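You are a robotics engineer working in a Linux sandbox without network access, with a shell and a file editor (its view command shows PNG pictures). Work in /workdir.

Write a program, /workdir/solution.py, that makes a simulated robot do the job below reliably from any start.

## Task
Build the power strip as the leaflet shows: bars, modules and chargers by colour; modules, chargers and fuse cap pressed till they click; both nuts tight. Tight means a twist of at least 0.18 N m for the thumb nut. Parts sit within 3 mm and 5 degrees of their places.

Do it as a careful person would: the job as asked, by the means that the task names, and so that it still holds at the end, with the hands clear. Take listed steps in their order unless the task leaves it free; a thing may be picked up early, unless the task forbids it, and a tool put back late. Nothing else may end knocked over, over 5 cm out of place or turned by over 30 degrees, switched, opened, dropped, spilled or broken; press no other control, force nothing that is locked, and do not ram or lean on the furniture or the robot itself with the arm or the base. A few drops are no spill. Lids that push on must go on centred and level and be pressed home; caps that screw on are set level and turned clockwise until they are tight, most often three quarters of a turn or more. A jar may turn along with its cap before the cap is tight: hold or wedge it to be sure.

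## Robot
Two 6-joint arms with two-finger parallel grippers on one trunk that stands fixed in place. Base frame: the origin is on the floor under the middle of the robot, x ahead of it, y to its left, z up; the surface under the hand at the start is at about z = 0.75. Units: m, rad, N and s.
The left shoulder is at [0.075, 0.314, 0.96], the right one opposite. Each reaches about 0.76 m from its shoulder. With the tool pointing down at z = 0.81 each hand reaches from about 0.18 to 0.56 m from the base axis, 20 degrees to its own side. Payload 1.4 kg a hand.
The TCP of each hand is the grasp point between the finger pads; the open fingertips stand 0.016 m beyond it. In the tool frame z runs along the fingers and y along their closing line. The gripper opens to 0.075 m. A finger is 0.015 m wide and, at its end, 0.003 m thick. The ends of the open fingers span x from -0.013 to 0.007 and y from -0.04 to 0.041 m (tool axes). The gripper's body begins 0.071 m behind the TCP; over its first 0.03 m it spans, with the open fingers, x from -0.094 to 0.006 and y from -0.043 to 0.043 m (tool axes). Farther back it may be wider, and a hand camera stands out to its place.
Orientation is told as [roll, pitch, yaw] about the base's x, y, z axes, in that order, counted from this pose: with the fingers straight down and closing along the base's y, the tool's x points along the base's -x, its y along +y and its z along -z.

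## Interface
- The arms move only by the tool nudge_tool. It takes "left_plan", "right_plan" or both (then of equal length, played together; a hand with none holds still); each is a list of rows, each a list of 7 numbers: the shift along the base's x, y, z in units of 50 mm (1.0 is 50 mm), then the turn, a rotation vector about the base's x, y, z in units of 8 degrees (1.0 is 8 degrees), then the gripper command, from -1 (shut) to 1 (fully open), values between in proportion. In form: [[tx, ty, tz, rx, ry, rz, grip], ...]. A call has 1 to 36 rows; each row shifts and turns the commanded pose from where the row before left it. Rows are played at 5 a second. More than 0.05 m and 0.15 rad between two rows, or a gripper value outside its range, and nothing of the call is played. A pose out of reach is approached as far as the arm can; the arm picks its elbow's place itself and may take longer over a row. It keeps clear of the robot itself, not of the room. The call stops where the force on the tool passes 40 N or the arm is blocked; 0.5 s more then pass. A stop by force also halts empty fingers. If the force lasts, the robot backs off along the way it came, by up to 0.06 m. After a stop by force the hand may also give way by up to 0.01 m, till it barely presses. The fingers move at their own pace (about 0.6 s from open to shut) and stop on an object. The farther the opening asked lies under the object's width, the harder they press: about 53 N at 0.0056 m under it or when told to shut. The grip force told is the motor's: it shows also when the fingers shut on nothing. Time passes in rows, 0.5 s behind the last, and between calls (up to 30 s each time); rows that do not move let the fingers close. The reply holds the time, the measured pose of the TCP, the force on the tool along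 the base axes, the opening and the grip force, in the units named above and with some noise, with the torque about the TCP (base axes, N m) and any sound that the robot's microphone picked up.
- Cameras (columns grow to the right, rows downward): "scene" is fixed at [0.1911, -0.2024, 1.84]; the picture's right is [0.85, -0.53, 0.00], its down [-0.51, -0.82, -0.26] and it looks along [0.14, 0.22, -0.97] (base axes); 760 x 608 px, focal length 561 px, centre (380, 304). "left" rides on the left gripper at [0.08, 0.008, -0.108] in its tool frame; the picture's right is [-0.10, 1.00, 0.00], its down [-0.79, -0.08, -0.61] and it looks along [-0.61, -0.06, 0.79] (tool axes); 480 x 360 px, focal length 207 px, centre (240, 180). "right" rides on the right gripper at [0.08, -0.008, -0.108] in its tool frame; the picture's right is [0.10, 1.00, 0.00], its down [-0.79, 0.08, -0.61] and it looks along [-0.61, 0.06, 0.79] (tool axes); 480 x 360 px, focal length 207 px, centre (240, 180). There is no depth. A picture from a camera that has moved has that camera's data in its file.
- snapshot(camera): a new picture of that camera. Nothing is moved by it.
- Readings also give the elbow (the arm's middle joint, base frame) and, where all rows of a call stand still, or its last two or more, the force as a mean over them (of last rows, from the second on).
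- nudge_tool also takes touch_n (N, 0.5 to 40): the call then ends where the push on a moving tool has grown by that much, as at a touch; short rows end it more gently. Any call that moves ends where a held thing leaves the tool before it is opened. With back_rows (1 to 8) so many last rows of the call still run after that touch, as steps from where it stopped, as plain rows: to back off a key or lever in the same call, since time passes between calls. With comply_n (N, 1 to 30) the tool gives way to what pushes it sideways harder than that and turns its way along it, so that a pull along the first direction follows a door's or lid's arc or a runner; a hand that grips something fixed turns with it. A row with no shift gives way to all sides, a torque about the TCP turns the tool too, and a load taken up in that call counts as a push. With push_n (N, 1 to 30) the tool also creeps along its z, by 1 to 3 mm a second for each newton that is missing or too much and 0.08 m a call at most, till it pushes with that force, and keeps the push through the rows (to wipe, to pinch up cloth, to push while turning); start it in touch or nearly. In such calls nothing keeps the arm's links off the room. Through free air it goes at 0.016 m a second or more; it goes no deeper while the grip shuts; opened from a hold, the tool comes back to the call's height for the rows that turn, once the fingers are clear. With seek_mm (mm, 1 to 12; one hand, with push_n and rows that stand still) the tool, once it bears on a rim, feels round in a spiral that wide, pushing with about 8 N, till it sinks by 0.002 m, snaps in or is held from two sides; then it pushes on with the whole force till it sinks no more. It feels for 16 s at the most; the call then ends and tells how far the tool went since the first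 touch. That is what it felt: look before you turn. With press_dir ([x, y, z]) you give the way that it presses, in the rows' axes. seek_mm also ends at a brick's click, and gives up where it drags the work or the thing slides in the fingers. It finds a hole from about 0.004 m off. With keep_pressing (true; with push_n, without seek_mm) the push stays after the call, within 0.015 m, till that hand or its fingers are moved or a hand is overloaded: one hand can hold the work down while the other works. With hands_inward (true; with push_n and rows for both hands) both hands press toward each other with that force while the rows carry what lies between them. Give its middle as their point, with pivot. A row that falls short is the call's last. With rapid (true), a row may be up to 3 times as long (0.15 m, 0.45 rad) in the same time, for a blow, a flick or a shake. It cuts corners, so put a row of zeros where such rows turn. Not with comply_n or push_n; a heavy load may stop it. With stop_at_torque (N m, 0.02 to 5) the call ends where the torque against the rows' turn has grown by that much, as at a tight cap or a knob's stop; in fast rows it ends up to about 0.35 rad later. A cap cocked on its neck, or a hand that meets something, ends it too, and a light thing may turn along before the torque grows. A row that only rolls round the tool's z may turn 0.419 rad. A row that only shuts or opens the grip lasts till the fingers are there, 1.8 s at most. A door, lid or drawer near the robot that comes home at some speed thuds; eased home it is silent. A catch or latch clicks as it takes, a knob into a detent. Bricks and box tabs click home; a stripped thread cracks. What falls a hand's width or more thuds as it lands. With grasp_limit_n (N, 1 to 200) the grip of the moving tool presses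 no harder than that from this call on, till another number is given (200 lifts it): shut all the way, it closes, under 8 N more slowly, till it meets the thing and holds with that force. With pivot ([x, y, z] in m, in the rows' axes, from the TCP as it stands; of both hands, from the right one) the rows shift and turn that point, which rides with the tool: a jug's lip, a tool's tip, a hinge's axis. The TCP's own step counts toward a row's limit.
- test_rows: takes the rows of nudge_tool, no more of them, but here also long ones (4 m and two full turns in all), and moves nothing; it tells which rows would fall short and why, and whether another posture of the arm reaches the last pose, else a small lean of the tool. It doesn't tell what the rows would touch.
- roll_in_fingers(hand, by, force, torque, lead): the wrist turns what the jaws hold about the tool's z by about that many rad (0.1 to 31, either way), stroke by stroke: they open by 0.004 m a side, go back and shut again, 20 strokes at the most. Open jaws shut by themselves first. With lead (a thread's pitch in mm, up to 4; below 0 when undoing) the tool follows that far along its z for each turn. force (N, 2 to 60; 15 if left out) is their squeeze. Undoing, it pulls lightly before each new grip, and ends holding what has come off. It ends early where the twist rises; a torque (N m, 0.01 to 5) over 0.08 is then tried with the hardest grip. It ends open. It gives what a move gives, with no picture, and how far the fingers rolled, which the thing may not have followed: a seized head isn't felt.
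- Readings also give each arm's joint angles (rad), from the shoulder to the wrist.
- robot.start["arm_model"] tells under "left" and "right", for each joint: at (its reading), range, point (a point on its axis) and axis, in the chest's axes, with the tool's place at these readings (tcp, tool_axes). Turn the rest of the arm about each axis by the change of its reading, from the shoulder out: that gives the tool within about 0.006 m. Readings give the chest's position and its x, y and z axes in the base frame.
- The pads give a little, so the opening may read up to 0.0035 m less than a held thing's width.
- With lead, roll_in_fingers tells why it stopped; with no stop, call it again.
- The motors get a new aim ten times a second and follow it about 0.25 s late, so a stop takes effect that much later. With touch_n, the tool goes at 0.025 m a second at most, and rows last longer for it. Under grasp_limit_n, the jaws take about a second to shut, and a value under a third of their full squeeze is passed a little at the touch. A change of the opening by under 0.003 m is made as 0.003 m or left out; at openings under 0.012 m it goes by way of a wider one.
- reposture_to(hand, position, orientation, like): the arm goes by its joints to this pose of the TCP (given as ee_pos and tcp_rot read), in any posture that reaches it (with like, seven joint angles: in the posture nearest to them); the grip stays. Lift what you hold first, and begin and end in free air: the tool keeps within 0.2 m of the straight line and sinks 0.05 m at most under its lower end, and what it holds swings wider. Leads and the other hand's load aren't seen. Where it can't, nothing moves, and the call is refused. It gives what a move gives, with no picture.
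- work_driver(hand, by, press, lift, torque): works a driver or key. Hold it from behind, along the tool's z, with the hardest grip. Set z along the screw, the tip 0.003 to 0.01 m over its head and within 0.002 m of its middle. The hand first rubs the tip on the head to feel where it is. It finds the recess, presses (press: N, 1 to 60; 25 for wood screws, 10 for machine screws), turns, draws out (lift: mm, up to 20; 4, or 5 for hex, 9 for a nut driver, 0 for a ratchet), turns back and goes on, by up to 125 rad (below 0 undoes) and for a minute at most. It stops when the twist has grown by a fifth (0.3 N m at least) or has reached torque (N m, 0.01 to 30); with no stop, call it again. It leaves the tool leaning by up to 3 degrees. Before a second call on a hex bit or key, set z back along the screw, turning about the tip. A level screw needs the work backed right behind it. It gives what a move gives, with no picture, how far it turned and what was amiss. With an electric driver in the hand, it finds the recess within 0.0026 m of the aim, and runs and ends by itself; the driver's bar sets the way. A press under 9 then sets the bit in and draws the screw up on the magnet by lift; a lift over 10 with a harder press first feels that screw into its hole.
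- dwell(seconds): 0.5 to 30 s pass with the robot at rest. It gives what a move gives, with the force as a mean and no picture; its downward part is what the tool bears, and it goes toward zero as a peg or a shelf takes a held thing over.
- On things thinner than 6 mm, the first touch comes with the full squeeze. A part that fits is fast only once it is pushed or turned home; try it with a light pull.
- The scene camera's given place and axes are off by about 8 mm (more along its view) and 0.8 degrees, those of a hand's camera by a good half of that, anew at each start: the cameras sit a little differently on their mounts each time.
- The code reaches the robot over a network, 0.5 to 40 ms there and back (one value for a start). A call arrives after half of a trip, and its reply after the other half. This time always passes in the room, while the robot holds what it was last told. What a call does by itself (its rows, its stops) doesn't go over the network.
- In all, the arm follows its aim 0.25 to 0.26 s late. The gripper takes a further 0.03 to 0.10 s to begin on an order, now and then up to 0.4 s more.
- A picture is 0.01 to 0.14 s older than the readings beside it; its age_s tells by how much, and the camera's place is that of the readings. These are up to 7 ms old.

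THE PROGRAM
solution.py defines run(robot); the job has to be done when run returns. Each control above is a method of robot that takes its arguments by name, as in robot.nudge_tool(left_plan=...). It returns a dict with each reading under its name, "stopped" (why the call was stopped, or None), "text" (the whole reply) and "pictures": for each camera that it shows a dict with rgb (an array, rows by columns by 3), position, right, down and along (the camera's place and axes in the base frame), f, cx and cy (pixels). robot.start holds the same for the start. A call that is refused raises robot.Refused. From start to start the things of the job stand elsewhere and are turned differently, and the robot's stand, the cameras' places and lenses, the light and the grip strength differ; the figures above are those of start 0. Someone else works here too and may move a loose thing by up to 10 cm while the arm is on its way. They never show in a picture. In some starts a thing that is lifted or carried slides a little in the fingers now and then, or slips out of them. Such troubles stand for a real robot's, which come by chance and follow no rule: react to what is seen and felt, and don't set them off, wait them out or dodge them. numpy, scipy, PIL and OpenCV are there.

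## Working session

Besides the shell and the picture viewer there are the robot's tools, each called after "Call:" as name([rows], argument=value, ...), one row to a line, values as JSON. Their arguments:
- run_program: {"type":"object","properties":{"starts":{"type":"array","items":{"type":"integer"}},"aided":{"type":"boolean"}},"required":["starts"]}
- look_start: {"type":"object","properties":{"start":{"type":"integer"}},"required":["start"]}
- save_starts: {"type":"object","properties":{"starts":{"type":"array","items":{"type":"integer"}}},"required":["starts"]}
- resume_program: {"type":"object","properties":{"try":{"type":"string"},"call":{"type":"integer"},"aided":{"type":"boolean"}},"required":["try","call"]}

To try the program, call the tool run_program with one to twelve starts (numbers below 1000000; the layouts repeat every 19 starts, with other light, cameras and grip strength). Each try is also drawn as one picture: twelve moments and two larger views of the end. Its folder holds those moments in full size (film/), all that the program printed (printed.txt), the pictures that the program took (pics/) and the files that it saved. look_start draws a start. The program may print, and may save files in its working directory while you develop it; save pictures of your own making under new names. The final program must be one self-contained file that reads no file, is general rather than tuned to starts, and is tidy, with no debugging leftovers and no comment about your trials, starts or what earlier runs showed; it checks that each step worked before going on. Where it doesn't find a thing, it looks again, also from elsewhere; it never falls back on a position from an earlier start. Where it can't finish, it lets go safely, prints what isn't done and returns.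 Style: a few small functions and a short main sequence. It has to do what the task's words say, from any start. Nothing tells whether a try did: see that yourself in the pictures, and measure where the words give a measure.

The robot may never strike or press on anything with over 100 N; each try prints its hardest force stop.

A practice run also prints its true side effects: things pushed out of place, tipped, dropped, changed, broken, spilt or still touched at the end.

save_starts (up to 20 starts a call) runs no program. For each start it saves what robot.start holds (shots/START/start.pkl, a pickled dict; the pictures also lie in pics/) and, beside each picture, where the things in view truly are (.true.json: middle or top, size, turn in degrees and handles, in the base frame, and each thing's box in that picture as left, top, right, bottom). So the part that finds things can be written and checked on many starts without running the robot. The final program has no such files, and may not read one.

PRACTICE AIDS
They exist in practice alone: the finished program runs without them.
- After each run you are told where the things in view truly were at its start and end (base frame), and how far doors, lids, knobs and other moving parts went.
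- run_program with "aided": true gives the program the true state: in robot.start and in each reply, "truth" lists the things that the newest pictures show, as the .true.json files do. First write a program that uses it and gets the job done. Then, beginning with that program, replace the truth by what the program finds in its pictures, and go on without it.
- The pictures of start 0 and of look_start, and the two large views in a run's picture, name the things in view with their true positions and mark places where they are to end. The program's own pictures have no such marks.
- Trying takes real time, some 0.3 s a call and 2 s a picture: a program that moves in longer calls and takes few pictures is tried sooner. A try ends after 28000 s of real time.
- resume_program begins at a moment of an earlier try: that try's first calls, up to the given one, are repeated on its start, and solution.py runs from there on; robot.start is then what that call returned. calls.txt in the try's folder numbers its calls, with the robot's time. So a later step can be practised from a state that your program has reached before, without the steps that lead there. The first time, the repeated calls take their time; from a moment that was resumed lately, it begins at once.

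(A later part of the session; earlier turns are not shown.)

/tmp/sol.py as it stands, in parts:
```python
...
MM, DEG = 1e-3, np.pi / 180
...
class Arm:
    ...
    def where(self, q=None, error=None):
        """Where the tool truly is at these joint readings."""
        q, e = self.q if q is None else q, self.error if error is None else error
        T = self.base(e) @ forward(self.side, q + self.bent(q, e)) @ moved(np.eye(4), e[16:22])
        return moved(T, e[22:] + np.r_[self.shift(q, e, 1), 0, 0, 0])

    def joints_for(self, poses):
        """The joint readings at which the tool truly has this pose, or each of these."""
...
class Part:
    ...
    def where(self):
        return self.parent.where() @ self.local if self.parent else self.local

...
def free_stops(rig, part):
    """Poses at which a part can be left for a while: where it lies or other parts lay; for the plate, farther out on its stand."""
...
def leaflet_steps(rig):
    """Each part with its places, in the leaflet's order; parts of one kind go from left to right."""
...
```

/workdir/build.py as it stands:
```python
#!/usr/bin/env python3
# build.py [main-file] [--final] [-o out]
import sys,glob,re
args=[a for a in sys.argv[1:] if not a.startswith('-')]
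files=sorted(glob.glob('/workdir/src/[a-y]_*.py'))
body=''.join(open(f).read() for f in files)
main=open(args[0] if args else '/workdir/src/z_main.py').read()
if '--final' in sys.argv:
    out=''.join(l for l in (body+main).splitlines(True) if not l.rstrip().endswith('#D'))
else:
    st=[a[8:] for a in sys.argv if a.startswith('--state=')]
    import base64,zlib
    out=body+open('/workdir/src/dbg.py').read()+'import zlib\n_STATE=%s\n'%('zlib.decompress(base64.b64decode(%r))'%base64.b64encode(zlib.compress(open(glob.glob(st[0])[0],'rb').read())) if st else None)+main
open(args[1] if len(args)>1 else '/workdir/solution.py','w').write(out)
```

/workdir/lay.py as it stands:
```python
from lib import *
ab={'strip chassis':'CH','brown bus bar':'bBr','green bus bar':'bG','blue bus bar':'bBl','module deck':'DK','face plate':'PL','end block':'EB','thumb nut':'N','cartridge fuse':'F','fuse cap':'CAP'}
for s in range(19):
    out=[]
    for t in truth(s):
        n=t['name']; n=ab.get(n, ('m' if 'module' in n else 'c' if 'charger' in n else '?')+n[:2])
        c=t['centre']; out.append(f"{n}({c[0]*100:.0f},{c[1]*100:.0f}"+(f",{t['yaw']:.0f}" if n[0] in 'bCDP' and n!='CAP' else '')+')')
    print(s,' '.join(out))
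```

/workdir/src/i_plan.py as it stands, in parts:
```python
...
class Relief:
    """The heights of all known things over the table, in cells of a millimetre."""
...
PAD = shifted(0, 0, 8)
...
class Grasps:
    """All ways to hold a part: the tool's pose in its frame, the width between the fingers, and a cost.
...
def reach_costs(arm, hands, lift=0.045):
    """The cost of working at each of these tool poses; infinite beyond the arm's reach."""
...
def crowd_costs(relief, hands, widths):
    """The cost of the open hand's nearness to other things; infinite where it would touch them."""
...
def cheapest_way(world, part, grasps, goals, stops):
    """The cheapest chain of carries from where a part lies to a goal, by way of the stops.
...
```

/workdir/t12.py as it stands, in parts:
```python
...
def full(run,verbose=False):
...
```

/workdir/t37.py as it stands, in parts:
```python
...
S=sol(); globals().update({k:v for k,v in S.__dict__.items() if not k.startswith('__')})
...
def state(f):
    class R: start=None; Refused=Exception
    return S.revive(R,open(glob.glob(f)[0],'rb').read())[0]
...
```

```bash
cd /workdir && cat src/e_arm.py src/f_world.py src/g_motion.py
```

```text
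# ---------------------------------------------------------------- arms

DOWN = pose(axes=np.diag([-1.0, 1.0, -1.0]))
UPPER_ARM, FOREARM, ELBOW_BEND, WRIST = 0.264, np.hypot(0.245, 0.06), np.arctan2(0.06, 0.245), 0.074
WRIST_TO_TOOL = np.array([0.044, 0, 0.1663])
JOINT_LOW, JOINT_HIGH = np.array([[-2.0, -1.0, 0.45, -1.535, -1.535, -2.059], [2.0, 2.059, 2.75, 1.535, 1.535, 2.059]])
FRICTION, STIFFNESS = np.array([0.13, 0.35, 0.3, 0.25, 0.25, 0.27]) * DEG, np.array([80, 80, 80, 10, 10, 10])
OPEN = 0.075


def forward(side, q):
    """Tool pose for the joint angles, which all count about the base's positive axes when the tool hangs down."""
    elbow, pitch = q[1] + q[2] - ELBOW_BEND, q[1] + q[2] + q[3] - np.pi
    out = 0.02 + UPPER_ARM * np.sin(q[1]) + FOREARM * np.sin(elbow) - WRIST * np.sin(pitch)
    up = UPPER_ARM * np.cos(q[1]) + FOREARM * np.cos(elbow) - WRIST * np.cos(pitch)
    axes = turn(Z * q[0]) @ turn(Y * pitch) @ turn(X * q[4]) @ turn(Z * q[5]) @ DOWN[:3, :3]
    return pose(axes @ WRIST_TO_TOOL + [0.06 + out * np.cos(q[0]), 0.3 * side + out * np.sin(q[0]), 0.96 + up], axes)


def backward(side, T):
    """Joint angles for one or many tool poses; beyond its reach the arm comes out stretched."""
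    wrist = T[..., :3, 3] - T[..., :3, :3] @ WRIST_TO_TOOL - [0.06, 0.3 * side, 0.96]
    heading = np.arctan2(wrist[..., 1], wrist[..., 0])
    cos, sin, axes = np.cos(heading)[..., None], np.sin(heading)[..., None], T[..., :3, :3] @ DOWN[:3, :3]
    ahead, left = cos * axes[..., 0, :] + sin * axes[..., 1, :], cos * axes[..., 1, :] - sin * axes[..., 0, :]
    pitch = np.arctan2(ahead[..., 2], axes[..., 2, 2])
    out, up = size(wrist[..., :2]) - 0.02 + WRIST * np.sin(pitch), wrist[..., 2] + WRIST * np.cos(pitch)
    bend = np.arccos(np.clip((out ** 2 + up ** 2 - UPPER_ARM ** 2 - FOREARM ** 2) / (2 * UPPER_ARM * FOREARM), -1, 0.996))
    shoulder = np.arctan2(out, up) - np.arctan2(FOREARM * np.sin(bend), UPPER_ARM + FOREARM * np.cos(bend))
    return np.stack([heading, shoulder, bend + ELBOW_BEND, pitch - shoulder - bend - ELBOW_BEND + np.pi,
                     np.arcsin(np.clip(-left[..., 2], -1, 1)), np.arctan2(left[..., 0], left[..., 1])], -1)


def joint_room(q):
    return np.minimum(q - JOINT_LOW, JOINT_HIGH - q).min(-1)


def hand_pose(place, yaw=0.0, pitch=0.0, roll=0.0):
    """Fingers down, then pitched so that they point away from the camera's side, then turned; in degrees."""
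    return pose(place) @ turned(Z, yaw) @ turned(X, roll) @ turned(Y, -pitch) @ DOWN


class Arm:
    """An arm's readings, and its estimated errors: of its base, joint zeros, sag, play and tool, and a passing rest."""
    ERRORS = np.r_[doubt((3, 5, 6), 0.6), np.array([0.6, 0.8, 0.8, 3.5, 1.5, 1.8, 0.5, 0.5, 0.5, 0.05]) * DEG,
                   doubt((0.7, 0.7, 2), 0.3), doubt(0.9, 0.2)]

    def __init__(self, name, start):
        self.name, self.side = name, 1 if name == "left" else -1
        self.error, self.play, self.q, self.slot = np.zeros(len(self.ERRORS)), 0.0, np.zeros(6), None
        self.read(start)
        picture = start["pictures"][name]
        axes = Rotation.from_matrix(np.c_[picture["right"], picture["down"], picture["along"]]).as_matrix()
        self.mount = inv(self.reading) @ pose(picture["position"], axes)
        self.aim, self.trim, self.opening, self.held, self.held_width = self.reading, np.zeros(6), OPEN, None, 0.0

    def read(self, reply):
        axes = Rotation.from_euler("xyz", reply[self.name + "_tcp_rot"]).as_matrix()
        self.reading = pose(reply[self.name + "_ee_pos"], axes) @ DOWN
        q = backward(self.side, self.reading)
        self.play, self.q = np.clip(self.play + (q[0] - self.q[0]) / (0.15 * DEG), -1, 1), q
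        self.width = reply[self.name + "_gripper_width"]
        self.force = np.array(reply.get(self.name + "_mean force", reply[self.name + "_ft_force"]))
        self.torque = np.array(reply[self.name + "_ft_torque"])

    def bent(self, q, e):
        """How far the joints truly stand from their readings."""
        q1, q2, q3, q4 = np.moveaxis(q[..., 1:5], -1, 0)
        return e[6:12] + np.stack(np.broadcast_arrays(-(0.12 * DEG + e[15]) * self.play, DEG + e[12] * (np.sin(q1) - 0.7), 0,
                                                      (0.7 * DEG + e[13]) * np.sin(q1 + q2 + q3), -(0.9 * DEG + e[14]) * np.sin(q4), 0), -1)

    def base(self, e):
        foot = pose([0.06, 0.3 * self.side, 0.92])
        return moved(foot, np.r_[0, 0, 0, e[3:6] - Y * 1.2 * DEG]) @ inv(foot)

    def shift(self, q, e, sense):
        """The shift that offsets most of the wrist's error; it fades as the elbow straightens."""
        full = e[:3] + X * 0.21 * e[9]
        out = full[0] * np.cos(q[..., 0]) + full[1] * np.sin(q[..., 0])
        most = 0.017 * (q[..., 2] - ELBOW_BEND - sense * np.sign(out) * 4 * DEG)
        return full * np.clip(most / (np.abs(out) + 1e-9), 0, 1)[..., None]

    def where(self, q=None, error=None):
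        """Where the tool truly is at these joint readings."""
        q, e = self.q if q is None else q, self.error if error is None else error
        T = self.base(e) @ forward(self.side, q + self.bent(q, e)) @ moved(np.eye(4), e[16:22])
        return moved(T, e[22:] + np.r_[self.shift(q, e, 1), 0, 0, 0])

    def joints_for(self, poses):
        """The joint readings at which the tool truly has this pose, or each of these."""
        e, poses = self.error, np.array(poses)
        poses[..., :3, 3] -= e[22:25]
        poses[..., :3, :3] = turn(-e[25:]) @ poses[..., :3, :3]
        poses = inv(self.base(e)) @ poses @ inv(moved(np.eye(4), e[16:22]))
        poses[..., :3, 3] -= self.shift(backward(self.side, poses), e, -1)
        q = backward(self.side, poses)
        return q - self.bent(q - self.bent(q, e), e)

    def strain(self, wrench):
        """How far the soft joints must be aimed ahead for the tool to exert this force and torque."""
        return np.array([gap(forward(self.side, self.q + 1e-5 * e), forward(self.side, self.q)) for e in np.eye(6)]) / 1e-5 @ wrench / STIFFNESS

    def felt_aim(self):
        """Where the motors aim, to judge by their effort."""
        return forward(self.side, self.q - self.strain(np.r_[self.force, self.torque]))

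    def slopes(self, count):
        slopes, here = np.zeros((6, count)), self.where()
        nudged = np.array([self.where(error=self.error + 1e-5 * e) for e in np.eye(len(self.error))])
        spins = nudged[:, :3, :3] @ here[:3, :3].T
        slopes[:, self.slot] = np.c_[nudged[:, :3, 3] - here[:3, 3], spins[:, [2, 0, 1], [1, 2, 0]]].T / 1e-5
        return slopes

    def absorb(self, step):
        self.error = self.error + step

    def hand(self):
        """The gripper's shapes in the tool's frame."""
        return [(PALM, np.eye(4))] + [(FINGERS[side], pose(Y * side * self.width / 2)) for side in ENDS]


def finger_edges(view, width, mount):
    counts = (size(np.diff(FINGER_OUTLINE, axis=0)) / MM).astype(int) + 2
    pairs = list(zip(FINGER_OUTLINE, FINGER_OUTLINE[1:], counts))
    points = np.vstack([a + (b - a) * (np.arange(n)[:, None] + 0.5) / n for a, b, n in pairs]) + Y * width / 2
    tangents = np.vstack([np.tile(b - a, (n, 1)) for a, b, n in pairs])
    points, tangents = np.vstack([points, points * [1, -1, 1]]), np.vstack([-tangents, tangents * [1, -1, 1]])
    across = unit(np.cross(apply(inv(mount), points), tangents @ mount[:3, :3])[:, :2])
    return Edges(view, points, across, np.tile([0.5, 0, 0], (len(points), 1)))


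def fit_mount(shots, told):
    """The camera's true place on the hand, from pictures of the fingers at several openings, and how well it fits."""
    spread = doubt(6, 0.5)
    draws = np.random.default_rng(2).normal(size=(4000, 6)) * doubt(6, 0.01)
    poses = np.linalg.inv(many_moved(told, draws))
    mount = inv(poses[np.argmax(sum(finger_edges(view, width, told).scores(poses, 3.0) for view, width in shots))])
    for reach in (6, 5, 4, 3, 2, 2, 1.5, 1.5):
        found = [finger_edges(view, width, mount).offsets(inv(mount), reach) for view, width in shots]
        offset, weight, slope = map(np.concatenate, zip(*found))
        slope = -slope @ both(mount[:3, :3].T) @ carried(mount, np.eye(4))
        weight = 3 * weight / (1 + (3 * offset / reach) ** 2)
        mount = moved(mount, np.linalg.solve(slope.T @ (slope * weight[:, None]) + np.diag(spread ** -2),
                                             slope.T @ (weight * offset) + gap(told, mount) / spread ** 2))
    return mount, np.mean((weight > 0) & (np.abs(offset) < 0.8))


# ---------------------------------------------------------------- what is known

class Part:
    """A thing, with its pose on its parent: the table (None), the chassis or an arm."""

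    def __init__(self, name):
        self.name, self.kind, self.shape = name, name.split()[-1], SHAPES[name]
        self.parent, self.local, self.slot, self.measured_in = None, np.eye(4), None, None
        self.long, self.proof = self.shape.high[0] > 0.06, 0.35 if name.startswith("white") else 0.5
        self.home, self.taken, self.seat, self.failed = None, np.eye(4), None, []
        self.inspected, self.fitted, self.strokes = False, False, 0

    def where(self):
        return self.parent.where() @ self.local if self.parent else self.local

    def tipped(self):
        return abs(self.where()[2, 2]) < 0.5

    def slopes(self, count):
        above = self.parent.where() if self.parent else np.eye(4)
        slopes = carried(above, self.where()) @ self.parent.slopes(count) if self.parent else np.zeros((6, count))
        slopes[:, self.slot] = both(above[:3, :3])
        return slopes

    def absorb(self, step):
        self.local = moved(self.local, step)


class World:
    """A Kalman filter over the errors of both arms and the poses of all parts."""

    def __init__(self, start):
        self.cov, self.parts = np.zeros((0, 0)), []
        self.arms = [self.enrol(Arm(name, start), Arm.ERRORS) for name in ("left", "right")]

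    def enrol(self, item, spread):
        item.slot = len(self.cov) + np.arange(len(spread))
        self.cov = np.pad(self.cov, (0, len(spread)))
        self.cov[item.slot, item.slot] = spread ** 2
        return item

    def add(self, name):
        return self.enrol(Part(name), np.zeros(6))

    def loosen(self, item, spread, keep=1.0):
        """Makes a part's pose, or an arm's passing error, less certain by standard deviations or by a covariance."""
        slot = item.slot[-6:]
        self.cov[slot] *= keep
        self.cov[:, slot] *= keep
        self.cov[np.ix_(slot, slot)] += np.diag(spread ** 2) if spread.ndim == 1 else spread

    def put(self, part, parent, local, spread):
        self.forget(part)
        self.parts.append(part)
        part.parent, part.local = parent, local
        self.loosen(part, spread, keep=0)

    def forget(self, part):
        self.parts = [other for other in self.parts if other is not part]

    def relative(self, part, frame, offset=np.eye(4)):
        """A part's pose seen from a frame (an arm, a part or the table), and its slopes over the filter's state."""
        origin, T, slopes = frame.where() if frame else np.eye(4), part.where(), part.slopes(len(self.cov))
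        if frame:
            slopes = slopes - carried(origin, T) @ frame.slopes(len(self.cov))
        return inv(origin @ offset) @ T, both((origin @ offset)[:3, :3].T) @ slopes

    def attach(self, part, parent, spread):
        change = np.eye(len(self.cov))
        part.local, change[part.slot] = self.relative(part, parent)
        part.parent, part.measured_in, self.cov = parent, None, change @ self.cov @ change.T
        self.loosen(part, spread)

    def correct(self, slopes, information, pull):
        gain = self.cov @ slopes.T @ np.linalg.inv(np.eye(6) + information @ slopes @ self.cov @ slopes.T)
        self.cov = self.cov - gain @ information @ slopes @ self.cov
        self.cov = (self.cov + self.cov.T) / 2
        for item in self.arms + self.parts:
            item.absorb((gain @ pull)[item.slot])

    def expect(self, part, local, spread):
        """Takes in that a part must lie near this pose on its parent."""
        self.correct(np.eye(len(self.cov))[part.slot], np.diag(spread ** -2), gap(local, part.local) / spread ** 2)

    def read(self, reply):
        for arm in self.arms:
            before, force = arm.reading, arm.force
            arm.read(reply)
            way = size(gap(arm.reading, before) * [1, 1, 1, 0.2, 0.2, 0.2]) + abs(arm.force[2] - force[2]) * MM
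            keep = np.exp(-way / 0.08)
            arm.error[-6:] *= keep
            self.loosen(arm, Arm.ERRORS[-6:] * np.sqrt(1 - keep ** 2 + min(way / (5 * MM), 0.3)), keep)

    def saved(self):
        return self.cov.copy(), [arm.error.copy() for arm in self.arms], [(p, p.parent, p.local) for p in self.parts]

    def restore(self, saved):
        self.cov, self.parts = saved[0].copy(), [part for part, _, _ in saved[2]]
        for arm, error in zip(self.arms, saved[1]):
            arm.error = error.copy()
        for part, parent, local in saved[2]:
            part.parent, part.local = parent, local

    def postures(self):
        return [(arm.reading, arm.q, arm.play, arm.width) for arm in self.arms]

    def recall(self, postures):
        """Sets the arms as they stood at another moment, to use a picture from then."""
        for arm, posture in zip(self.arms, postures):
            arm.reading, arm.q, arm.play, arm.width = posture
            arm.error[-6:] = 0
            self.loosen(arm, Arm.ERRORS[-6:], keep=0)

    @contextmanager
    def looking_back(self):
        now = self.postures()
        yield
        self.recall(now)

    def hint(self, arm, part, T, spread):
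        """Takes in that a part shows near T as reckoned by this arm."""
        local, slopes = self.relative(part, arm)
        self.correct(slopes, np.diag(spread ** -2), gap(inv(arm.where()) @ T, local) / spread ** 2)

    def scene(self, camera, without=None):
        """All shapes with their poses in a camera's frame."""
        hands = [(shape, arm.where() @ T) for arm in self.arms for shape, T in arm.hand()]
        return [(shape, inv(camera) @ T) for shape, T in hands + [(p.shape, p.where()) for p in self.parts if p is not without]]

    def see(self, arm, view, part, slips=()):
        """Updates a part from a picture and gives the share of its edges found; None where it is out of sight.

        Slips are covariances of further ways it may have moved, taken on only where they fit the picture clearly better."""
        T, slopes = self.relative(part, arm, arm.mount)
        others = self.scene(arm.where() @ arm.mount, part)
        edges = visible_edges(view, part.shape, T, others)
        if len(edges.points) < min(len(part.shape.points) / 30, 60):
            return None
        spread, own = slopes @ self.cov @ slopes.T, slopes[:, part.slot]
        range_error = T[:3, 3] * size(T[:3, 3]) / view.focal / np.ptp(part.shape.body, axis=0).max()
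        floor = np.diag(doubt(0.12, 0.04) ** 2) + np.pad(np.outer(range_error, range_error), (0, 3))
        steady, share, evidence = fit_shape(view, part.shape, T, spread + floor, others)
        taken = np.zeros(6)
        for slip in slips if share < (0.55 if part.kind == "fuse" else 0.85) else ():
            slipped, other, found = fit_shape(view, part.shape, T, spread + floor + own @ slip @ own.T, others)
            shift = ((view.pixels(apply(slipped, edges.points)) - view.pixels(apply(steady, edges.points))) * edges.across).sum(1)
            if other > share + 0.08 and (part.parent is None or share < part.proof or np.abs(shift).max() > 2):
                share, evidence, taken = other, found, slip
        if share >= part.proof and (part.measured_in is not arm or taken.any()):
            part.measured_in = arm if part.parent is arm else part.measured_in
            self.loosen(part, taken)
            soften = np.linalg.inv(np.eye(6) + evidence[0] @ floor)
            self.correct(slopes, soften @ evidence[0], soften @ evidence[1])
        note("see", arm.name, part.name, len(edges.points), round(share, 2), taken.any(), gap(self.relative(part, arm, arm.mount)[0], T))  #D
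        return share


# ---------------------------------------------------------------- moving

class Trouble(Exception):
    """A step did not work."""


def lerp(start, end, stride, swing=6 * DEG):
    """Poses along the straight way, without its start."""
    step = gap(end, start)
    count = int(max(1, np.ceil(size(step[:3]) / stride), np.ceil(size(step[3:]) / swing)))
    return [moved(start, step * (k + 1) / count) for k in range(count)]


class Rig:
    """The robot together with what is known of its surroundings."""

    def __init__(self, robot):
        self.robot, self.world = robot, World(robot.start)
        self.arms, self.chassis, self.blank = self.world.arms, self.world.add("chassis"), self.world.saved()
        self.heard, self.kit, self.spots = "", [], []

    def other(self, arm):
        return self.arms[arm.side > 0]

    def send(self, arm, steps, **options):
        grip = float(np.clip(2 * arm.opening / OPEN - 1, -1, 1))
        rows = [[*map(float, (step / doubt(50, 8)).round(5)), grip] for step in steps]
        try:
            reply = self.robot.nudge_tool(**{arm.name + "_plan": rows}, **options)
        except self.robot.Refused as refusal:
            arm.aim = arm.felt_aim()
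            raise Trouble(f"a move was refused: {refusal}")
        self.world.read(reply)
        self.heard += reply["text"]
        return reply

    def play(self, arm, aims, rest=1, **options):
        """Sends the arm's aim through these poses, then rests for some rows. Gives why it stopped early, if it did."""
        steps = [gap(b, a) for a, b in zip([arm.aim] + aims, aims)] + [np.zeros(6)] * rest
        arm.aim = ([arm.aim] + aims)[-1]
        for first in range(0, len(steps), 36):
            reply = self.send(arm, steps[first:first + 36], **options)
            if reply["stopped"] or "out of reach" in reply["text"]:
                self.send(arm, [np.zeros(6)] * 2)
                arm.aim, arm.trim = arm.felt_aim(), np.zeros(6)
                break
        played(arm, steps, options, reply)  #D
        other = self.other(arm)
        if "meet the other arm" in reply["text"] and not other.held:
            self.line(other, moved(other.where(), Y * other.side * 0.03))
        return reply["stopped"]

    def follow(self, arm, joints, rest=1, press=0.0, twist=0.0, learn=0.5, **stop):
        """Moves through these joint angles, aiming ahead by what friction takes, a downward push (N) and a clockwise twist (N m).

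        Tells whether it was stopped, which is only to be expected while it pushes."""
        aims, way, strain = [arm.aim], 0, arm.strain(np.r_[-press * Z, -twist * Z])
        for before, q in zip([arm.q, *joints], joints):
            way = np.clip(way + (q - before) / (0.5 * FRICTION), -1, 1)
            aims += lerp(aims[-1], moved(forward(arm.side, q + way * FRICTION + strain), arm.trim), 0.012 if press else 0.049, 0.149)
        stopped = self.play(arm, aims[1:], rest, **stop)
        if stopped and press <= 0:
            raise Trouble("the arm was stopped")
        arm.trim = np.clip(arm.trim + learn * gap(forward(arm.side, joints[-1]), arm.reading), -doubt(20, 5), doubt(20, 5))
        return bool(stopped)

    def line(self, arm, T, stride=0.012, **options):
        self.follow(arm, arm.joints_for(lerp(arm.where(), T, stride)), **options)

    def reach(self, arm, T, tolerance=0.8 * MM):
        """Moves straight to a pose, and corrects what is left."""
        for allowed in tolerance * np.array([1, 1, 1, 1.3, 1.7, 2.5]):
            if size(gap(T, arm.where()) * [1, 1, 0.5, 0.05, 0.05, 0.05]) < allowed:
                return
            self.line(arm, T)
            note("  miss", gap(arm.where(), T))  #D
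        raise Trouble("the hand cannot get there")

    def swing(self, arm, T, rest=1):
        """Moves by the joints."""
        goal = arm.joints_for(T)
        count = int(np.abs((goal - arm.q) * [2, 2, 2, 1.3, 1.3, 1]).max() / 0.12) + 1
        self.follow(arm, np.linspace(arm.q, goal, count + 1)[1:], rest)

    def grip(self, arm, opening, squeeze=200):
        arm.opening = opening
        self.play(arm, [], 2, grasp_limit_n=squeeze)

    def view(self, arm):
        picture = self.robot.snapshot(camera=arm.name)["pictures"][arm.name]
        shot(self, arm, picture)  #D
        return View(picture, arm, self.world.postures())
```

```bash
cd /workdir && cat src/j_survey.py src/y_job.py src/z_main.py src/z_final.py src/dbg.py src/c_parts.py
```

```text
# ---------------------------------------------------------------- looking around

# Where the left hand looks from (x, y, z, yaw, pitch); the right hand mirrors it.
LOOKOUTS = [(0.29, 0.46, 0.93, 0, -6), (0.43, 0.46, 0.93, 10, 6), (0.55, 0.42, 0.93, 10, 20), (0.53, 0.22, 0.93, 0, 14),
            (0.41, 0.29, 0.93, 0, 0), (0.29, 0.26, 0.93, 0, -6), (0.32, 0.08, 0.94, 0, -4), (0.46, 0.08, 0.94, -10, 10)]
PARKED = (0.26, 0.48, 0.95, 20, 0)
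KIT = ["deck", "face plate", "red module", "blue module", "green module", "black module", "grey module",
       "end block", "end block", "brown bar", "green bar", "blue bar", "fuse cap", "leaflet", "thumb nut", "thumb nut",
       "white module", "red charger", "blue charger", "charger holder", "fuse holder", "fuse", "white charger"]
RANDOM = np.random.default_rng(0)


def lookout(arm, x, y, z, yaw, pitch):
    return hand_pose([x, arm.side * y, z], arm.side * yaw, pitch)


def other_lookouts():
    return LOOKOUTS + RANDOM.uniform(-1, 1, (len(LOOKOUTS), 5)) * (0.02, 0.03, 0.02, 20, 0) - (0, 0, 0.01, 0, 0)


def find_chassis(rig, arm, views):
    """Finds the chassis in one arm's views, which also measures that arm's errors."""
    world, chassis = rig.world, rig.chassis
    for view in views[::-1]:
        before = world.saved()
        for _, T in likely_poses(world, [view], chassis.shape, *usual_rests(chassis))[:1]:
            if chassis not in world.parts:
                world.put(chassis, None, T, doubt((50, 50, 0.1), (0.02, 0.02, 20)))
            world.hint(arm, chassis, T, doubt(7, 4))
            if (world.see(arm, view, chassis) or 0) > 0.55 and agreement(world, [v for v in views if v is not view], chassis, 9) > 0.6:
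                return True
        world.restore(before)
    return False


def survey(rig, arm, places):
    """Looks over one half of the table, and measures the hand camera's place and the arm's errors on the way."""
    views = []
    for place, opening in zip(places, [OPEN, 0.055, 0.035, 0.015] * 2):
        arm.opening = opening
        rig.swing(arm, lookout(arm, *place), rest=2)
        views.append((rig.view(arm), arm.width))
    arm.mount, views = fit_mount(views, arm.mount)[0], [view for view, _ in views]
    with rig.world.looking_back():
        if not find_chassis(rig, arm, views):
            raise Trouble("the chassis was not found")
    (x, y), share = rig.chassis.where()[:2, 3], 1
    for ahead, aside, *rest in ((-0.03, 0.10, 0.88, -80, 10), (-0.05, 0.02, 0.90, -130, 5), (-0.03, 0.12, 0.88, 45, 5)):
        T = lookout(arm, min(x + ahead, 0.47), max(y * arm.side + aside, 0.06), *rest)
        if joint_room(arm.joints_for(T)) > 0:
            rig.swing(arm, T, rest=2)
            views.append(rig.view(arm))
            share = rig.world.see(arm, views[-1], rig.chassis) or share
    if share < 0.5:
        raise Trouble("the chassis is not where it was")
    rig.swing(arm, lookout(arm, *PARKED))
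    return views


def holder_guesses(world):
    """Where the chargers' holder may be, to judge by those that stand in it."""
    standing = [part.where() for part in world.parts if part.kind == "charger" and part.where()[2, 2] > 0.9]
    return [pose([*T[:2, 3], TABLE]) @ turned(Z, heading(T[:3, 0])) @ shifted(x) for T in standing for x in (-58, 0, 58)]


def identify(rig, views, part, region=True):
    """Finds a part of the kit in the views."""
    world, region = rig.world, beside(rig.chassis) & region
    with world.looking_back():
        if part.name == "leaflet":
            return find_leaflet(world, views, part)
        if part.name == "charger holder" and settle_on(world, views, part, zip(holder_guesses(world), repeat(lying_doubt(part, 4, 15)))):
            return True
        if part.name == "fuse" and len(part.failed) % 2 == 0:
            holder = rig.kit[KIT.index("fuse holder")]
            if holder in world.parts and not part.failed or identify(rig, views, holder, region):
                world.put(part, holder, shifted(z=3), doubt(0.3, 1))
            return part in world.parts
        world.forget(part)
        guesses = guesses_in(world, views, part, usual_rests(part), region, lying_doubt(part, 6, 10))
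        if part.failed:
            guesses += guesses_in(world, views, part, fallen_rests(part), region, lying_doubt(part, 6, 10, 6))
        return settle_on(world, views, part, guesses)


def take_stock(rig):
    """Measures both arms and finds the parts of the kit."""
    places = other_lookouts() if rig.kit else LOOKOUTS
    rig.world.restore(rig.blank)
    rig.kit = [rig.world.add(name) for name in KIT]
    for arm in rig.arms:
        rig.swing(arm, lookout(arm, *PARKED))
    views = [view for arm in rig.arms for view in survey(rig, arm, places)]
    for part in rig.kit * 2:
        if part not in rig.world.parts:
            identify(rig, views, part)
    rig.spots = [part.where()[:2, 3] for part in rig.world.parts if part.kind in ("module", "block")]


# ---------------------------------------------------------------- the job

ATTEMPTS = 6


def leaflet_steps(rig):
    """Each part with its places, in the leaflet's order; parts of one kind go from left to right."""
    leftward, steps = np.sign(rig.chassis.where()[1, 0]), []
    for kind in FITS:
        parts = sorted([part for part in rig.kit if part.kind == kind], key=lambda part: -part.where()[1, 3] * (kind != "bar"))
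        ends = (leftward, -leftward) if kind in ("block", "nut") else repeat(0)
        steps += sorted(zip(parts, map(seats, parts, ends)), key=lambda step: -leftward * step[1][0][0, 3])
    return steps


def install(rig, part, places):
    """Does what is still to be done for one part: find it, fetch it, fit it and, if it is a nut, tighten it."""
    try:
        if part not in rig.world.parts:
            find_again(rig, part)
        if not (part.fitted and size(offset(rig, part, part.seat)[:2]) < 5 * MM):
            if part.parent not in rig.arms:
                part.seat = fetch(rig, part, places)
            fit(rig, part.parent, part, part.seat)
        if part.kind == "nut":
            tighten(rig, part)
    except Trouble:
        part.failed.append(part.taken)
        raise


def attempt(rig, name, step, *details):
    """Tries a step till it has worked, and tells whether it did."""
    for _ in range(ATTEMPTS):
        try:
            free_hands(rig)
            step(rig, *details)
            return True
        except Trouble as trouble:
            print(f"{name}: {trouble}")
            note("TROUBLE", name, trouble); keep("trouble", rig)  #D
    return False


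def withdraw(rig):
    free_hands(rig, for_good=True)
    for arm in sorted(rig.arms, key=lambda arm: -arm.where()[2, 3]):
        park(rig, arm)


def run(robot):
    robot = Spy(robot)
    try:
        if _STATE: rig, = revive(robot, _STATE)
        else:
            rig = Rig(robot); assert attempt(rig, 'survey', take_stock); rig.steps = leaflet_steps(rig); keep('stock', rig); note('MISSING', [p.name for p in rig.kit if p not in rig.world.parts])
        while rig.steps:
            part, places = rig.steps[0]
            note('===== install', part.name)
            if not attempt(rig, part.name, install, part, places): break
            rig.steps.pop(0); keep(part.name, rig)
        attempt(rig, 'hands', withdraw)
        print('left', len(rig.steps), rig.steps[:1] and rig.steps[0][0].name)
    except Exception as e:
        import traceback; note(traceback.format_exc()); print('EXC', repr(e)[:200])
def run(robot):
    rig = Rig(robot)
    if attempt(rig, "survey", take_stock):
        steps = leaflet_steps(rig)
        while steps and attempt(rig, steps[0][0].name, install, *steps[0]):
            steps.pop(0)
        print("Not done: " + ", ".join(part.name for part, _ in steps) if steps else "The power strip is built.")
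    else:
        print("Not done: the whole power strip.")
    if not attempt(rig, "hands", withdraw):
        print("Not done: the hands are not clear.")
import pickle, copy
_LOG = []
_TW = []
_SHOTS = []
np.set_printoptions(precision=1, suppress=True, linewidth=200)
def note(*a):
    if not _LOG: _LOG.append(open('log.txt', 'w'))
    a = [(x / doubt(1, 1)) if isinstance(x, np.ndarray) and x.shape == (6,) else round(float(x), 4) if isinstance(x, (float, np.floating)) else x for x in a]
    print(*a, file=_LOG[0], flush=True)
_CALLS = [0]
_TRUTH = {}
class Spy:
    def __init__(s, r): s.r = r; s.start = r.start; s.Refused = r.Refused
    def __getattr__(s, n):
        def f(**k):
            _CALLS[0] += 1
            r = getattr(s.r, n)(**k)
            if 'truth' in r: _TRUTH['t'] = r['truth']
            return r
        return f
def played(arm, rows, options, reply):
    extra = [l for l in reply['text'].split('\n') if not l.startswith(('left_', 'right_', 'chest', 'clock', 'left joints', 'right joints'))]
    note('#%d' % _CALLS[0], reply['clock'], arm.name[0], len(rows), options or '', 'at', arm.where()[:3, 3] * 1e3, 'lag', gap(arm.aim, arm.reading)[:3] * 1e3, 'F', arm.force, 'w', arm.width * 1e3, *(['felt', gap(arm.felt_aim(), arm.aim)] if size(gap(arm.felt_aim(), arm.aim)[:3]) > 0.009 else []), *extra)
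def shot(rig, arm, picture):
    w = rig.world
    _SHOTS.append(dict(call=_CALLS[0], arm=arm.name, pic={**picture, 'rgb': cv2.imencode('.png', picture['rgb'])[1]}, truth=_TRUTH.get('t'), cov=w.cov.astype(np.float64),
        arms=[{k: copy.copy(v) if k != 'held' else (w.parts.index(v) if v else None) for k, v in a.__dict__.items()} for a in w.arms],
        parts=[dict(name=p.name, local=p.local.copy(), slot=p.slot, parent=None if p.parent is None else (w.arms + w.parts).index(p.parent)) for p in w.parts]))
    note('#%d' % _CALLS[0], 'shot', len(_SHOTS) - 1, arm.name)
    with open('shots.pkl', 'ab') as f: pickle.dump(_SHOTS[-1], f)
    _SHOTS[-1] = None


import io, base64
class _P(pickle.Pickler):
    def persistent_id(s, o):
        if isinstance(o, type) and globals().get(o.__name__) is o and o.__module__ == World.__module__: return ('g', o.__name__)
        if o is SHADED_BAR: return ('g', 'SHADED_BAR')
        if isinstance(o, Shape): return ('s', [k for k, v in SHAPES.items() if v is o][0])
        if isinstance(o, Spy): return ('r', 0)
def keep(name, *state):
    with open('state_%d_%s.pkl' % (_CALLS[0], name.replace(' ', '_')), 'wb') as f: _P(f).dump((_CALLS[0], state))
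    import resource; note('KEEP', _CALLS[0], name, 'RSS', resource.getrusage(resource.RUSAGE_SELF).ru_maxrss // 1024, 'cpu', round(time.process_time()))
def revive(robot, data):
    class U(pickle.Unpickler):
        def persistent_load(s, p): return globals()[p[1]] if p[0] == 'g' else SHAPES[p[1]] if p[0] == 's' else robot
    _CALLS[0], state = U(io.BytesIO(data)).load()
    return state
_NM = {'strip chassis': 'chassis', 'module deck': 'deck', 'fuse module': 'black module', 'lamp module': 'grey module', 'usb module': 'green module', 'cartridge fuse': 'fuse'}
def _nm(n): return _NM.get(n, n.replace(' bus', '').replace(' socket', '').replace(' test', ''))
def told(part):
    c = apply(part.where(), (part.shape.low + part.shape.high) / 2)
    m = sorted([t for t in _TRUTH.get('t') or [] if _nm(t['name']) == part.name], key=lambda t: size(c - t['centre']))
    note('  TRUE', part.name, 'est', c * 1e3, round(heading(part.where()[:3, 0]), 1), 'true', {k: v for k, v in m[0].items() if k not in ('name', 'box')} if m else None)
COLOURS = {
    "slate": (0.43, 0.44, 0.45), "black": (0.24, 0.24, 0.25), "hole": (0.05, 0.05, 0.05), "grey": (0.60, 0.61, 0.63),
    "silver": (0.95, 0.96, 0.97), "white": (1.05, 1.05, 1.05), "brown": (0.50, 0.33, 0.23), "green": (0.28, 0.60, 0.35),
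    "blue": (0.26, 0.43, 0.79), "red": (0.86, 0.29, 0.26), "tan": (0.66, 0.46, 0.29), "brass": (0.64, 0.53, 0.26),
    "orange": (1.06, 0.62, 0.30), "yellow": (0.91, 0.73, 0.22), "chrome": (0.7, 0.7, 0.7), "paper": (0.8, 0.8, 0.76),
    "gleam": (0.58, 0.50, 0.27), "shade": (0.18, 0.18, 0.15)}
BARS = {"brown": -19, "green": 0, "blue": 19}
BAYS = {"black": -125, "grey": -75, "white": -25, "red": 25, "blue": 75, "green": 125}
CHARGERS = ("white", "red", "blue")
ENDS = (-1, 1)
STUD, STUD_TOP = 172, 69


def chassis_solids():
    solids = [prism(oblong(390, 74), 2, 8, "slate")]
    for end in ENDS:
        solids += [prism(oblong(43.5, 57.5), 8, 28, "black", (end * 168.2, 0)),
                   prism(disc(5.1, 12), 28, STUD_TOP, "chrome", (end * STUD, 0))]
    for colour, y in BARS.items():
        solids.append(decal(oblong(200, 6.2), 8, colour, (0, y)))
        solids += [prism(oblong(12, 3), 8, 19, colour, (end * 135.3, y + side * 3.8)) for end in ENDS for side in ENDS]
    return solids


def bar_solids(colour):
    return [prism(oblong(289, 3), -9, 9, "brass", radius=1), prism(oblong(220, 3.2), -5.4, 5.4, colour)]


def deck_solids():
    solids = [prism(oblong(380, 56, 4), 0, 5, "tan")]
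    for end in ENDS:
        solids += [decal(disc(6.2, 12), 5, "hole", (end * STUD, 0)), prism(oblong(299, 2), 5, 9, "tan", (0, end * 23.5)),
                   prism(oblong(2, 45), 5, 9, "tan", (end * 148.5, 0))]
    solids += [prism(oblong(5, 45), 5, 9, "tan", (x, 0)) for x in range(-100, 101, 50)]
    return solids + [decal(oblong(42.5, 42.5), 5, colour, (x, 0)) for colour, x in BAYS.items()]


def module_solids(colour):
    labels = [decal(oblong(15, 4.4), 28, "grey", (0, 16.1 * end)) for end in ENDS]
    tops = {"black": [prism(disc(13.6), 28, 32, "black"), decal(disc(7.4, 12), 32, "hole"), *labels],
            "grey": [prism(oblong(15.6, 23.7), 28, 30.5, "red")],
            "green": [decal(oblong(4.6, 12.4), 28, "hole", (8 * end, 0)) for end in ENDS]}
    slots = [decal(oblong(7, 2.4), 28, "hole", (0, 6.35 * end)) for end in ENDS]
    body = [prism(oblong(44, 44), 0, 8, colour, radius=0.5), prism(oblong(40, 40, 3), 8, 28, colour, radius=0.5)]
    return body + tops.get(colour, slots)


def plate_solids():
    solids = [prism(oblong(8.7, 41.3), 0, 4, "silver", (x, 0)) for x in range(-100, 101, 50)]
    for end in ENDS:
        outline = [p for p in oblong(380, 58, 4) if p[0] * end > 0] + [(end * 145.65, side * 29) for side in ENDS]
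        solids += [prism(outline, 0, 4, "silver"), decal(disc(6.2, 12), 4, "slate", (end * STUD, 0)),
                   prism(oblong(291.3, 8.35), 0, 4, "silver", (0, end * 24.825))]
    return solids


def nut_solids():
    return [prism(disc(28.8, 8), 3.3, 17, "black"), decal(disc(6.2, 12), 17, "hole"), prism(disc(8, 12), 0, 3.3, "brass")]


def charger_solids(colour):
    blades = [prism(oblong(6.3, 1.5), -16, 0, "chrome", (0, 6.35 * end)) for end in ENDS]
    return [prism(oblong(22, 33, 4), 0, 44, colour, radius=1.5), decal(oblong(5, 12.5), 44, "hole"), *blades]


def holder_solids(length, width, height, holes):
    tabs = [prism(oblong(12, 14), 0, 2, "grey", (end * (length / 2 + 6), 0)) for end in ENDS]
    return [prism(oblong(length, width, 4), 0, height, "grey"), *tabs] + [decal(disc(17), height, "black", (x, 0)) for x in holes]


def finger_solids(side):
    rings = [[(x, side * y, z) for x in xy[:2] for y in xy[2:]] for z, *xy in FINGER_LEVELS]
    return [(np.array(a + b), "black", 0) for a, b in zip(rings, rings[1:])]


# Levels of a finger: z, then x of its far and near edge, then y of its inner and outer face.
FINGER_LEVELS = np.array([(-69, -72, 5, 4, 25.3), (-51.3, -65, 6.9, 3.3, 23.8), (-12.1, -29, 6.5, 0.9, 7.6), (15, -4.2, 6.3, 0.2, 2.7)])
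SHAPES = {name: Shape(solids) for name, solids in {
    "chassis": chassis_solids(), "deck": deck_solids(), "face plate": plate_solids(),
    **{colour + " bar": bar_solids(colour) for colour in BARS},
    **{colour + " module": module_solids(colour) for colour in BAYS},
    **{colour + " charger": charger_solids(colour) for colour in CHARGERS},
    "end block": [prism(oblong(34, 56, 4), 0, 20, "orange", radius=0.7), decal(disc(6.2, 12), 20, "hole")],
    "thumb nut": nut_solids(),
    "fuse": [prism(disc(6, 12), 6, 26, "paper"), prism(disc(6.3, 12), 0, 6, "chrome"), prism(disc(6.3, 12), 26, 32, "chrome")],
    "fuse cap": [prism(disc(20.3, 24), 0, 24, "yellow", radius=0.5)],
    "leaflet": [prism(oblong(200 - x, 428), 1.73 * x, 1.73 * x + 26, "paper", (100 + x / 2, 0)) for x in range(0, 170, 15)],
    "leaflet foot": [prism(oblong(3, 428), 0, 3, "grey", (x, 0)) for x in (-4, 4)],
    "fuse holder": holder_solids(30, 26, 12, []), "charger holder": holder_solids(174, 40, 20, [-58, 0, 58])}.items()}
# Over the dark chassis, a bar shows only by its gleaming edge.
SHADED_BAR = Shape([prism(oblong(289, 3), -9, 9, "shade")] + [prism(oblong(289, 3), 9 * end, 9.1 * end, "gleam") for end in ENDS], 4, 12)
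FINGERS = {side: Shape(finger_solids(side)) for side in ENDS}
PALM = Shape([prism(oblong(100, 90), -125, -66, "black", (-44, 0))])
FINGER_OUTLINE = np.array([(-44.8, 2.1, -29.1), (-16.7, 0.2, 1.2), (-4.2, 0.2, 15.05), (6.05, 0.33, 15), (6.3, 2.73, 14.95),
                           (6.5, 7.63, -12.2), (6.9, 23.75, -51.4), (4.1, 25.3, -66.5)]) * MM
```

```bash
cd /workdir && cat t37.py t18.py && cat sm && cat st && python3 lay.py | sed -n '8p'
```

```text
from lib import *
import sys,glob
S=sol(); globals().update({k:v for k,v in S.__dict__.items() if not k.startswith('__')})
np.set_printoptions(precision=3,suppress=True)
def state(f):
    class R: start=None; Refused=Exception
    return S.revive(R,open(glob.glob(f)[0],'rb').read())[0]
if __name__=='__main__':
  rig=state('runs/034_start81/state_224_trouble.pkl'); w=rig.world
  part=[p for p in w.parts if p.name=='deck'][0]
  print(part.where(), rig.chassis.where())
  G=Grasps(part); h=part.where()@G.taken; g=rig.chassis.where()@seats(part)[0]@G.held
  R=Relief(w,[part])
  for a in w.arms:
    c0=reach_costs(a,h,.015); c1=reach_costs(a,g,.045)
    print(a.name,np.isfinite(c0).sum(),np.isfinite(c1).sum(),np.isfinite(c0+c1).sum(), a.error[6:12]/DEG, a.error[:3]*1e3)
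    for i in np.flatnonzero(np.isfinite(c0))[::12]:
        print(i,G.widths[i],c0[i],c1[i],crowd_costs(R,h[[i]],G.widths[[i]]),crowd_costs(R,g[[i]],G.widths[[i]]),(a.joints_for(h[i])/DEG).round(),(a.joints_for(g[i])/DEG).round())
# offline planner over stored worlds: t18.py [layouts] ; env K=regex of names to show always
from t11 import *
import glob,sys,os,re
WAY=[]
S.note=lambda *a:WAY.append(a)
def cw(*a):
    try: return cheapest_way(*a)
    except Trouble: return None
def desc(arm,h):
    q=arm.joints_for(h)/DEG
    return 'ln%d r%d e%d w%d'%(np.arccos(-h[2,2])/DEG,round(np.arcsin(h[2,1])/DEG),q[2],q[5])
def one(f):
    out=[]
    w,views,tr=pickle.load(open(f,'rb')); ch=w.parts[0]; out.append('L%d'%(int(f[-6:-4])%19))
    for p in w.parts: p.__dict__={**Part(p.name).__dict__,**p.__dict__}; p.shape=SHAPES[p.name]
    fh=[p for p in w.parts if p.name=='fuse holder']
    if fh and not [p for p in w.parts if p.name=='fuse']: w.put(w.add('fuse'),None,fh[0].where()@shifted(z=3),doubt(1,1))
    class rig: world=w; chassis=ch; kit=w.parts[1:]; spots=[p.where()[:2,3] for p in w.parts if p.kind in('module','block')]
    for part,Se in leaflet_steps(rig):
        name=part.name
        t=time.time(); G=Grasps(part); goals=[ch.where()@s for s in Se]
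        if re.search(os.environ.get('ONLY','.'),name):
          st=free_stops(rig,part)
          if part.kind=='bar' and part.tipped():
            T=part.where(); G=Grasps(part,[45*np.sign(T[1,0])]); goals=[pose([0.35,-0.06,0.87])@turned(Z,-50)@turned(Y,-45)@turned(Z,90*np.sign(T[1,0])-heading(T[:3,0]))@pose(axes=T[:3,:3])]
          WAY.clear(); way=cw(w,part,G,goals,st); cost=way and WAY[0][2]
          if way:
            pl=[part.where(),*goals,*st]; at=0; s=''
            for a,g,e in WAY[0][3]:
                arm=w.arms[a]; s+=' | %s w%d %s %s -> %s'%(arm.name[0],G.widths[g]*1e3,((G.held[g]@PAD)[:3,3]*1e3).round().astype(int).tolist(),desc(arm,pl[at]@(G.held if at else G.taken)[g]),desc(arm,pl[e]@G.held[g])); at=e
            if cost>8+6*len(WAY[0][3]) or (part.long and cost>7): out.append('  %s %.1f %s'%(name,cost,s))
          else: out.append('  NONE %s %s'%(name,part.where()[:3,3]*1e3))
        part.parent,part.local=ch,Se[0]
    return '\n'.join(out)
from multiprocessing import Pool
fs=[f for f in sorted(glob.glob('/tmp/w_*.pkl')) if len(sys.argv)==1 or str(int(f[-6:-4])%19) in sys.argv]
for o in Pool(2).imap(one,fs): print(o,flush=True)
#!/usr/bin/env python3
# summary of runs: sm RUN
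import sys,glob,re
for d in sorted(glob.glob('/workdir/runs/%s*'%sys.argv[1]),key=lambda d:int(d.split('start')[1])):
    s=int(d.split('start')[1]); out=''; n=0; b=0
    try: L=open(d+'/log.txt').read().split('\n')
    except: print(d,'no log'); continue
    for l in L:
        if l.startswith('====='): w=l.split(); out+=' '+('T' if w[1]=='tighten' else (w[2][:3] if len(w)>3 else '')+w[-1][:2].upper()); b=0
        elif l.startswith('  off') and 'True' in l: b+=1
        elif l.startswith('PRESSED'): w=l.split(); out+=(':h%d'%b if b else '')+(':s'+w[2] if w[1]=='True' else ':NOSNAP' if int(w[2])>33 else ''); b=0
        elif l.startswith('PLACED'):
            v=[float(x) for x in l[l.index('[')+1:l.index(']')].split()]
            if 'False' in l: out+=':unseen'
            elif max(map(abs,v[:3]))>2.5 or max(map(abs,v[3:]))>4: out+=':'+re.sub(' +',' ',l[l.index('['):])
        elif l.startswith('TIGHT'): out+=':'+'/'.join(l.split()[1:])
        elif l.startswith('TROUBLE'): out+=' <<'+l[8:]+'>>'; b=0
        elif l.startswith('MISSING') and '[]' not in l: out+=l
        elif l.startswith('#'):
            n=l.split()[0]
            if 'heard' in l and 'snap' not in l: out+=' {%s %s}'%(n,l[l.index('heard'):][:40])
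            if 'stopped' in l and 'torque grew' not in l: out+=' {%s %s}'%(n,l[l.index('stopped'):][15:90])
        elif 'Error' in l: out+=' '+l
    print('== %d L%d %s:'%(s,s%19,n)+out)
#!/bin/bash
# st RUN 'start regex' nlines [exclude] [width]
sed -n "/$2/,\$p" /workdir/runs/$1*/log.txt | grep -v -E "${4:-^see|shot|miss|route|KEEP}" | head -${3:-40} | sed -E "s/'size': \[[^]]*\], //; s/, 'foot_top_z': \[[^]]*\]//; s/'centre': //; s/ +/ /g; s/\[ /[/g; s/'grasp_limit_n'/G/; s/; the commanded pose is now the measured one//" | cut -c1-${5:-200}
7 CH(33,6,95) bBr(45,26,-87) bG(51,27,-84) bBl(41,26,-87) DK(47,-13,-90) PL(20,6,-84) EB(41,-40) EB(33,-44) F(35,41) mfu(28,43) mla(29,34) mre(35,30) mus(42,46) N(38,-22) CAP(28,52) cwh(26,-41)
```

```bash
cd /workdir && export OMP_NUM_THREADS=1 && python3 build.py && cat > t42.py <<'E'
from t37 import *
rig=state('runs/034_start83/state_*stock.pkl'); w=rig.world
for a in w.arms: a.torque=np.zeros(3)
steps=leaflet_steps(rig)
WAY=[]
S.note=lambda *a:WAY.append(a)
def desc(arm,h):
    q=arm.joints_for(h)/DEG
    return 'ln%d r%d e%d w%d'%(np.arccos(-h[2,2])/DEG,round(np.arcsin(h[2,1])/DEG),q[2],q[5])
for part,Se in steps:
    if part not in w.parts: print('missing',part.name); continue
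    if part.kind in('plate','module'):
        G=Grasps(part); goals=[rig.chassis.where()@s for s in Se]; st=free_stops(rig,part)
        WAY.clear(); cheapest_way(w,part,G,goals,st)
        pl=[part.where(),*goals,*st]; at=0; s=''
        for a,g,e in WAY[0][3]:
            arm=w.arms[a]; s+=' | %s w%d %s %s -> %s'%(arm.name[0],G.widths[g]*1e3,((G.held[g]@PAD)[:3,3]*1e3).round().astype(int).tolist(),desc(arm,pl[at]@(G.held if at else G.taken)[g]),desc(arm,pl[e]@G.held[g])); at=e
        print(part.name,(part.where()[:3,3]*1e3).round(),'%.1f'%WAY[0][2],s)
        if part.kind=='plate':
            R=Relief(w,[part])
            for nm,P,lift in (('pick',part.where(),.015),('stop',st[0],.03),('g0',goals[0],.045),('g1',goals[1],.045)):
                for arm in w.arms:
                    c=reach_costs(arm,P@G.taken,lift); cc=np.full(len(c),np.inf); ok=np.isfinite(c); cc[ok]=crowd_costs(R,P@G.taken[ok],G.widths[ok])
                    for wd in (58,8.7):
                        m=np.flatnonzero(np.isclose(G.widths*1e3,wd)); i=m[(c+cc+G.costs/2)[m].argmin()]
                        print(nm,arm.name,wd,'reach %.1f crowd %.1f g %.1f'%(c[i],cc[i],G.costs[i]/2),((G.held[i]@PAD)[:3,3]*1e3).round(),desc(arm,P@G.taken[i]))
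    part.parent,part.local=rig.chassis,Se[0]
E
python3 t42.py
```

```text
green module [418. 465. 750.] 3.1  | l w40 [0, 0, 22] ln0 r0 e84 w-26 -> ln0 r0 e117 w29
blue module [189. 342. 750.] 7.5  | l w40 [0, 0, 22] ln23 r0 e132 w5 -> ln24 r0 e73 w-48 | l w40 [0, 0, 22] ln0 r0 e83 w23 -> ln0 r0 e113 w-42
red module [351. 305. 750.] 3.1  | l w40 [0, 0, 22] ln0 r0 e116 w8 -> ln0 r0 e103 w-37Traceback (most recent call last):
  File "/workdir/t42.py", line 14, in <module>
    WAY.clear(); cheapest_way(w,part,G,goals,st)
                 ~~~~~~~~~~~~^^^^^^^^^^^^^^^^^^^
  File "/tmp/sol.py", line 1183, in cheapest_way
    raise Trouble("no hand can bring it to its place")
sol.Trouble: no hand can bring it to its place
```

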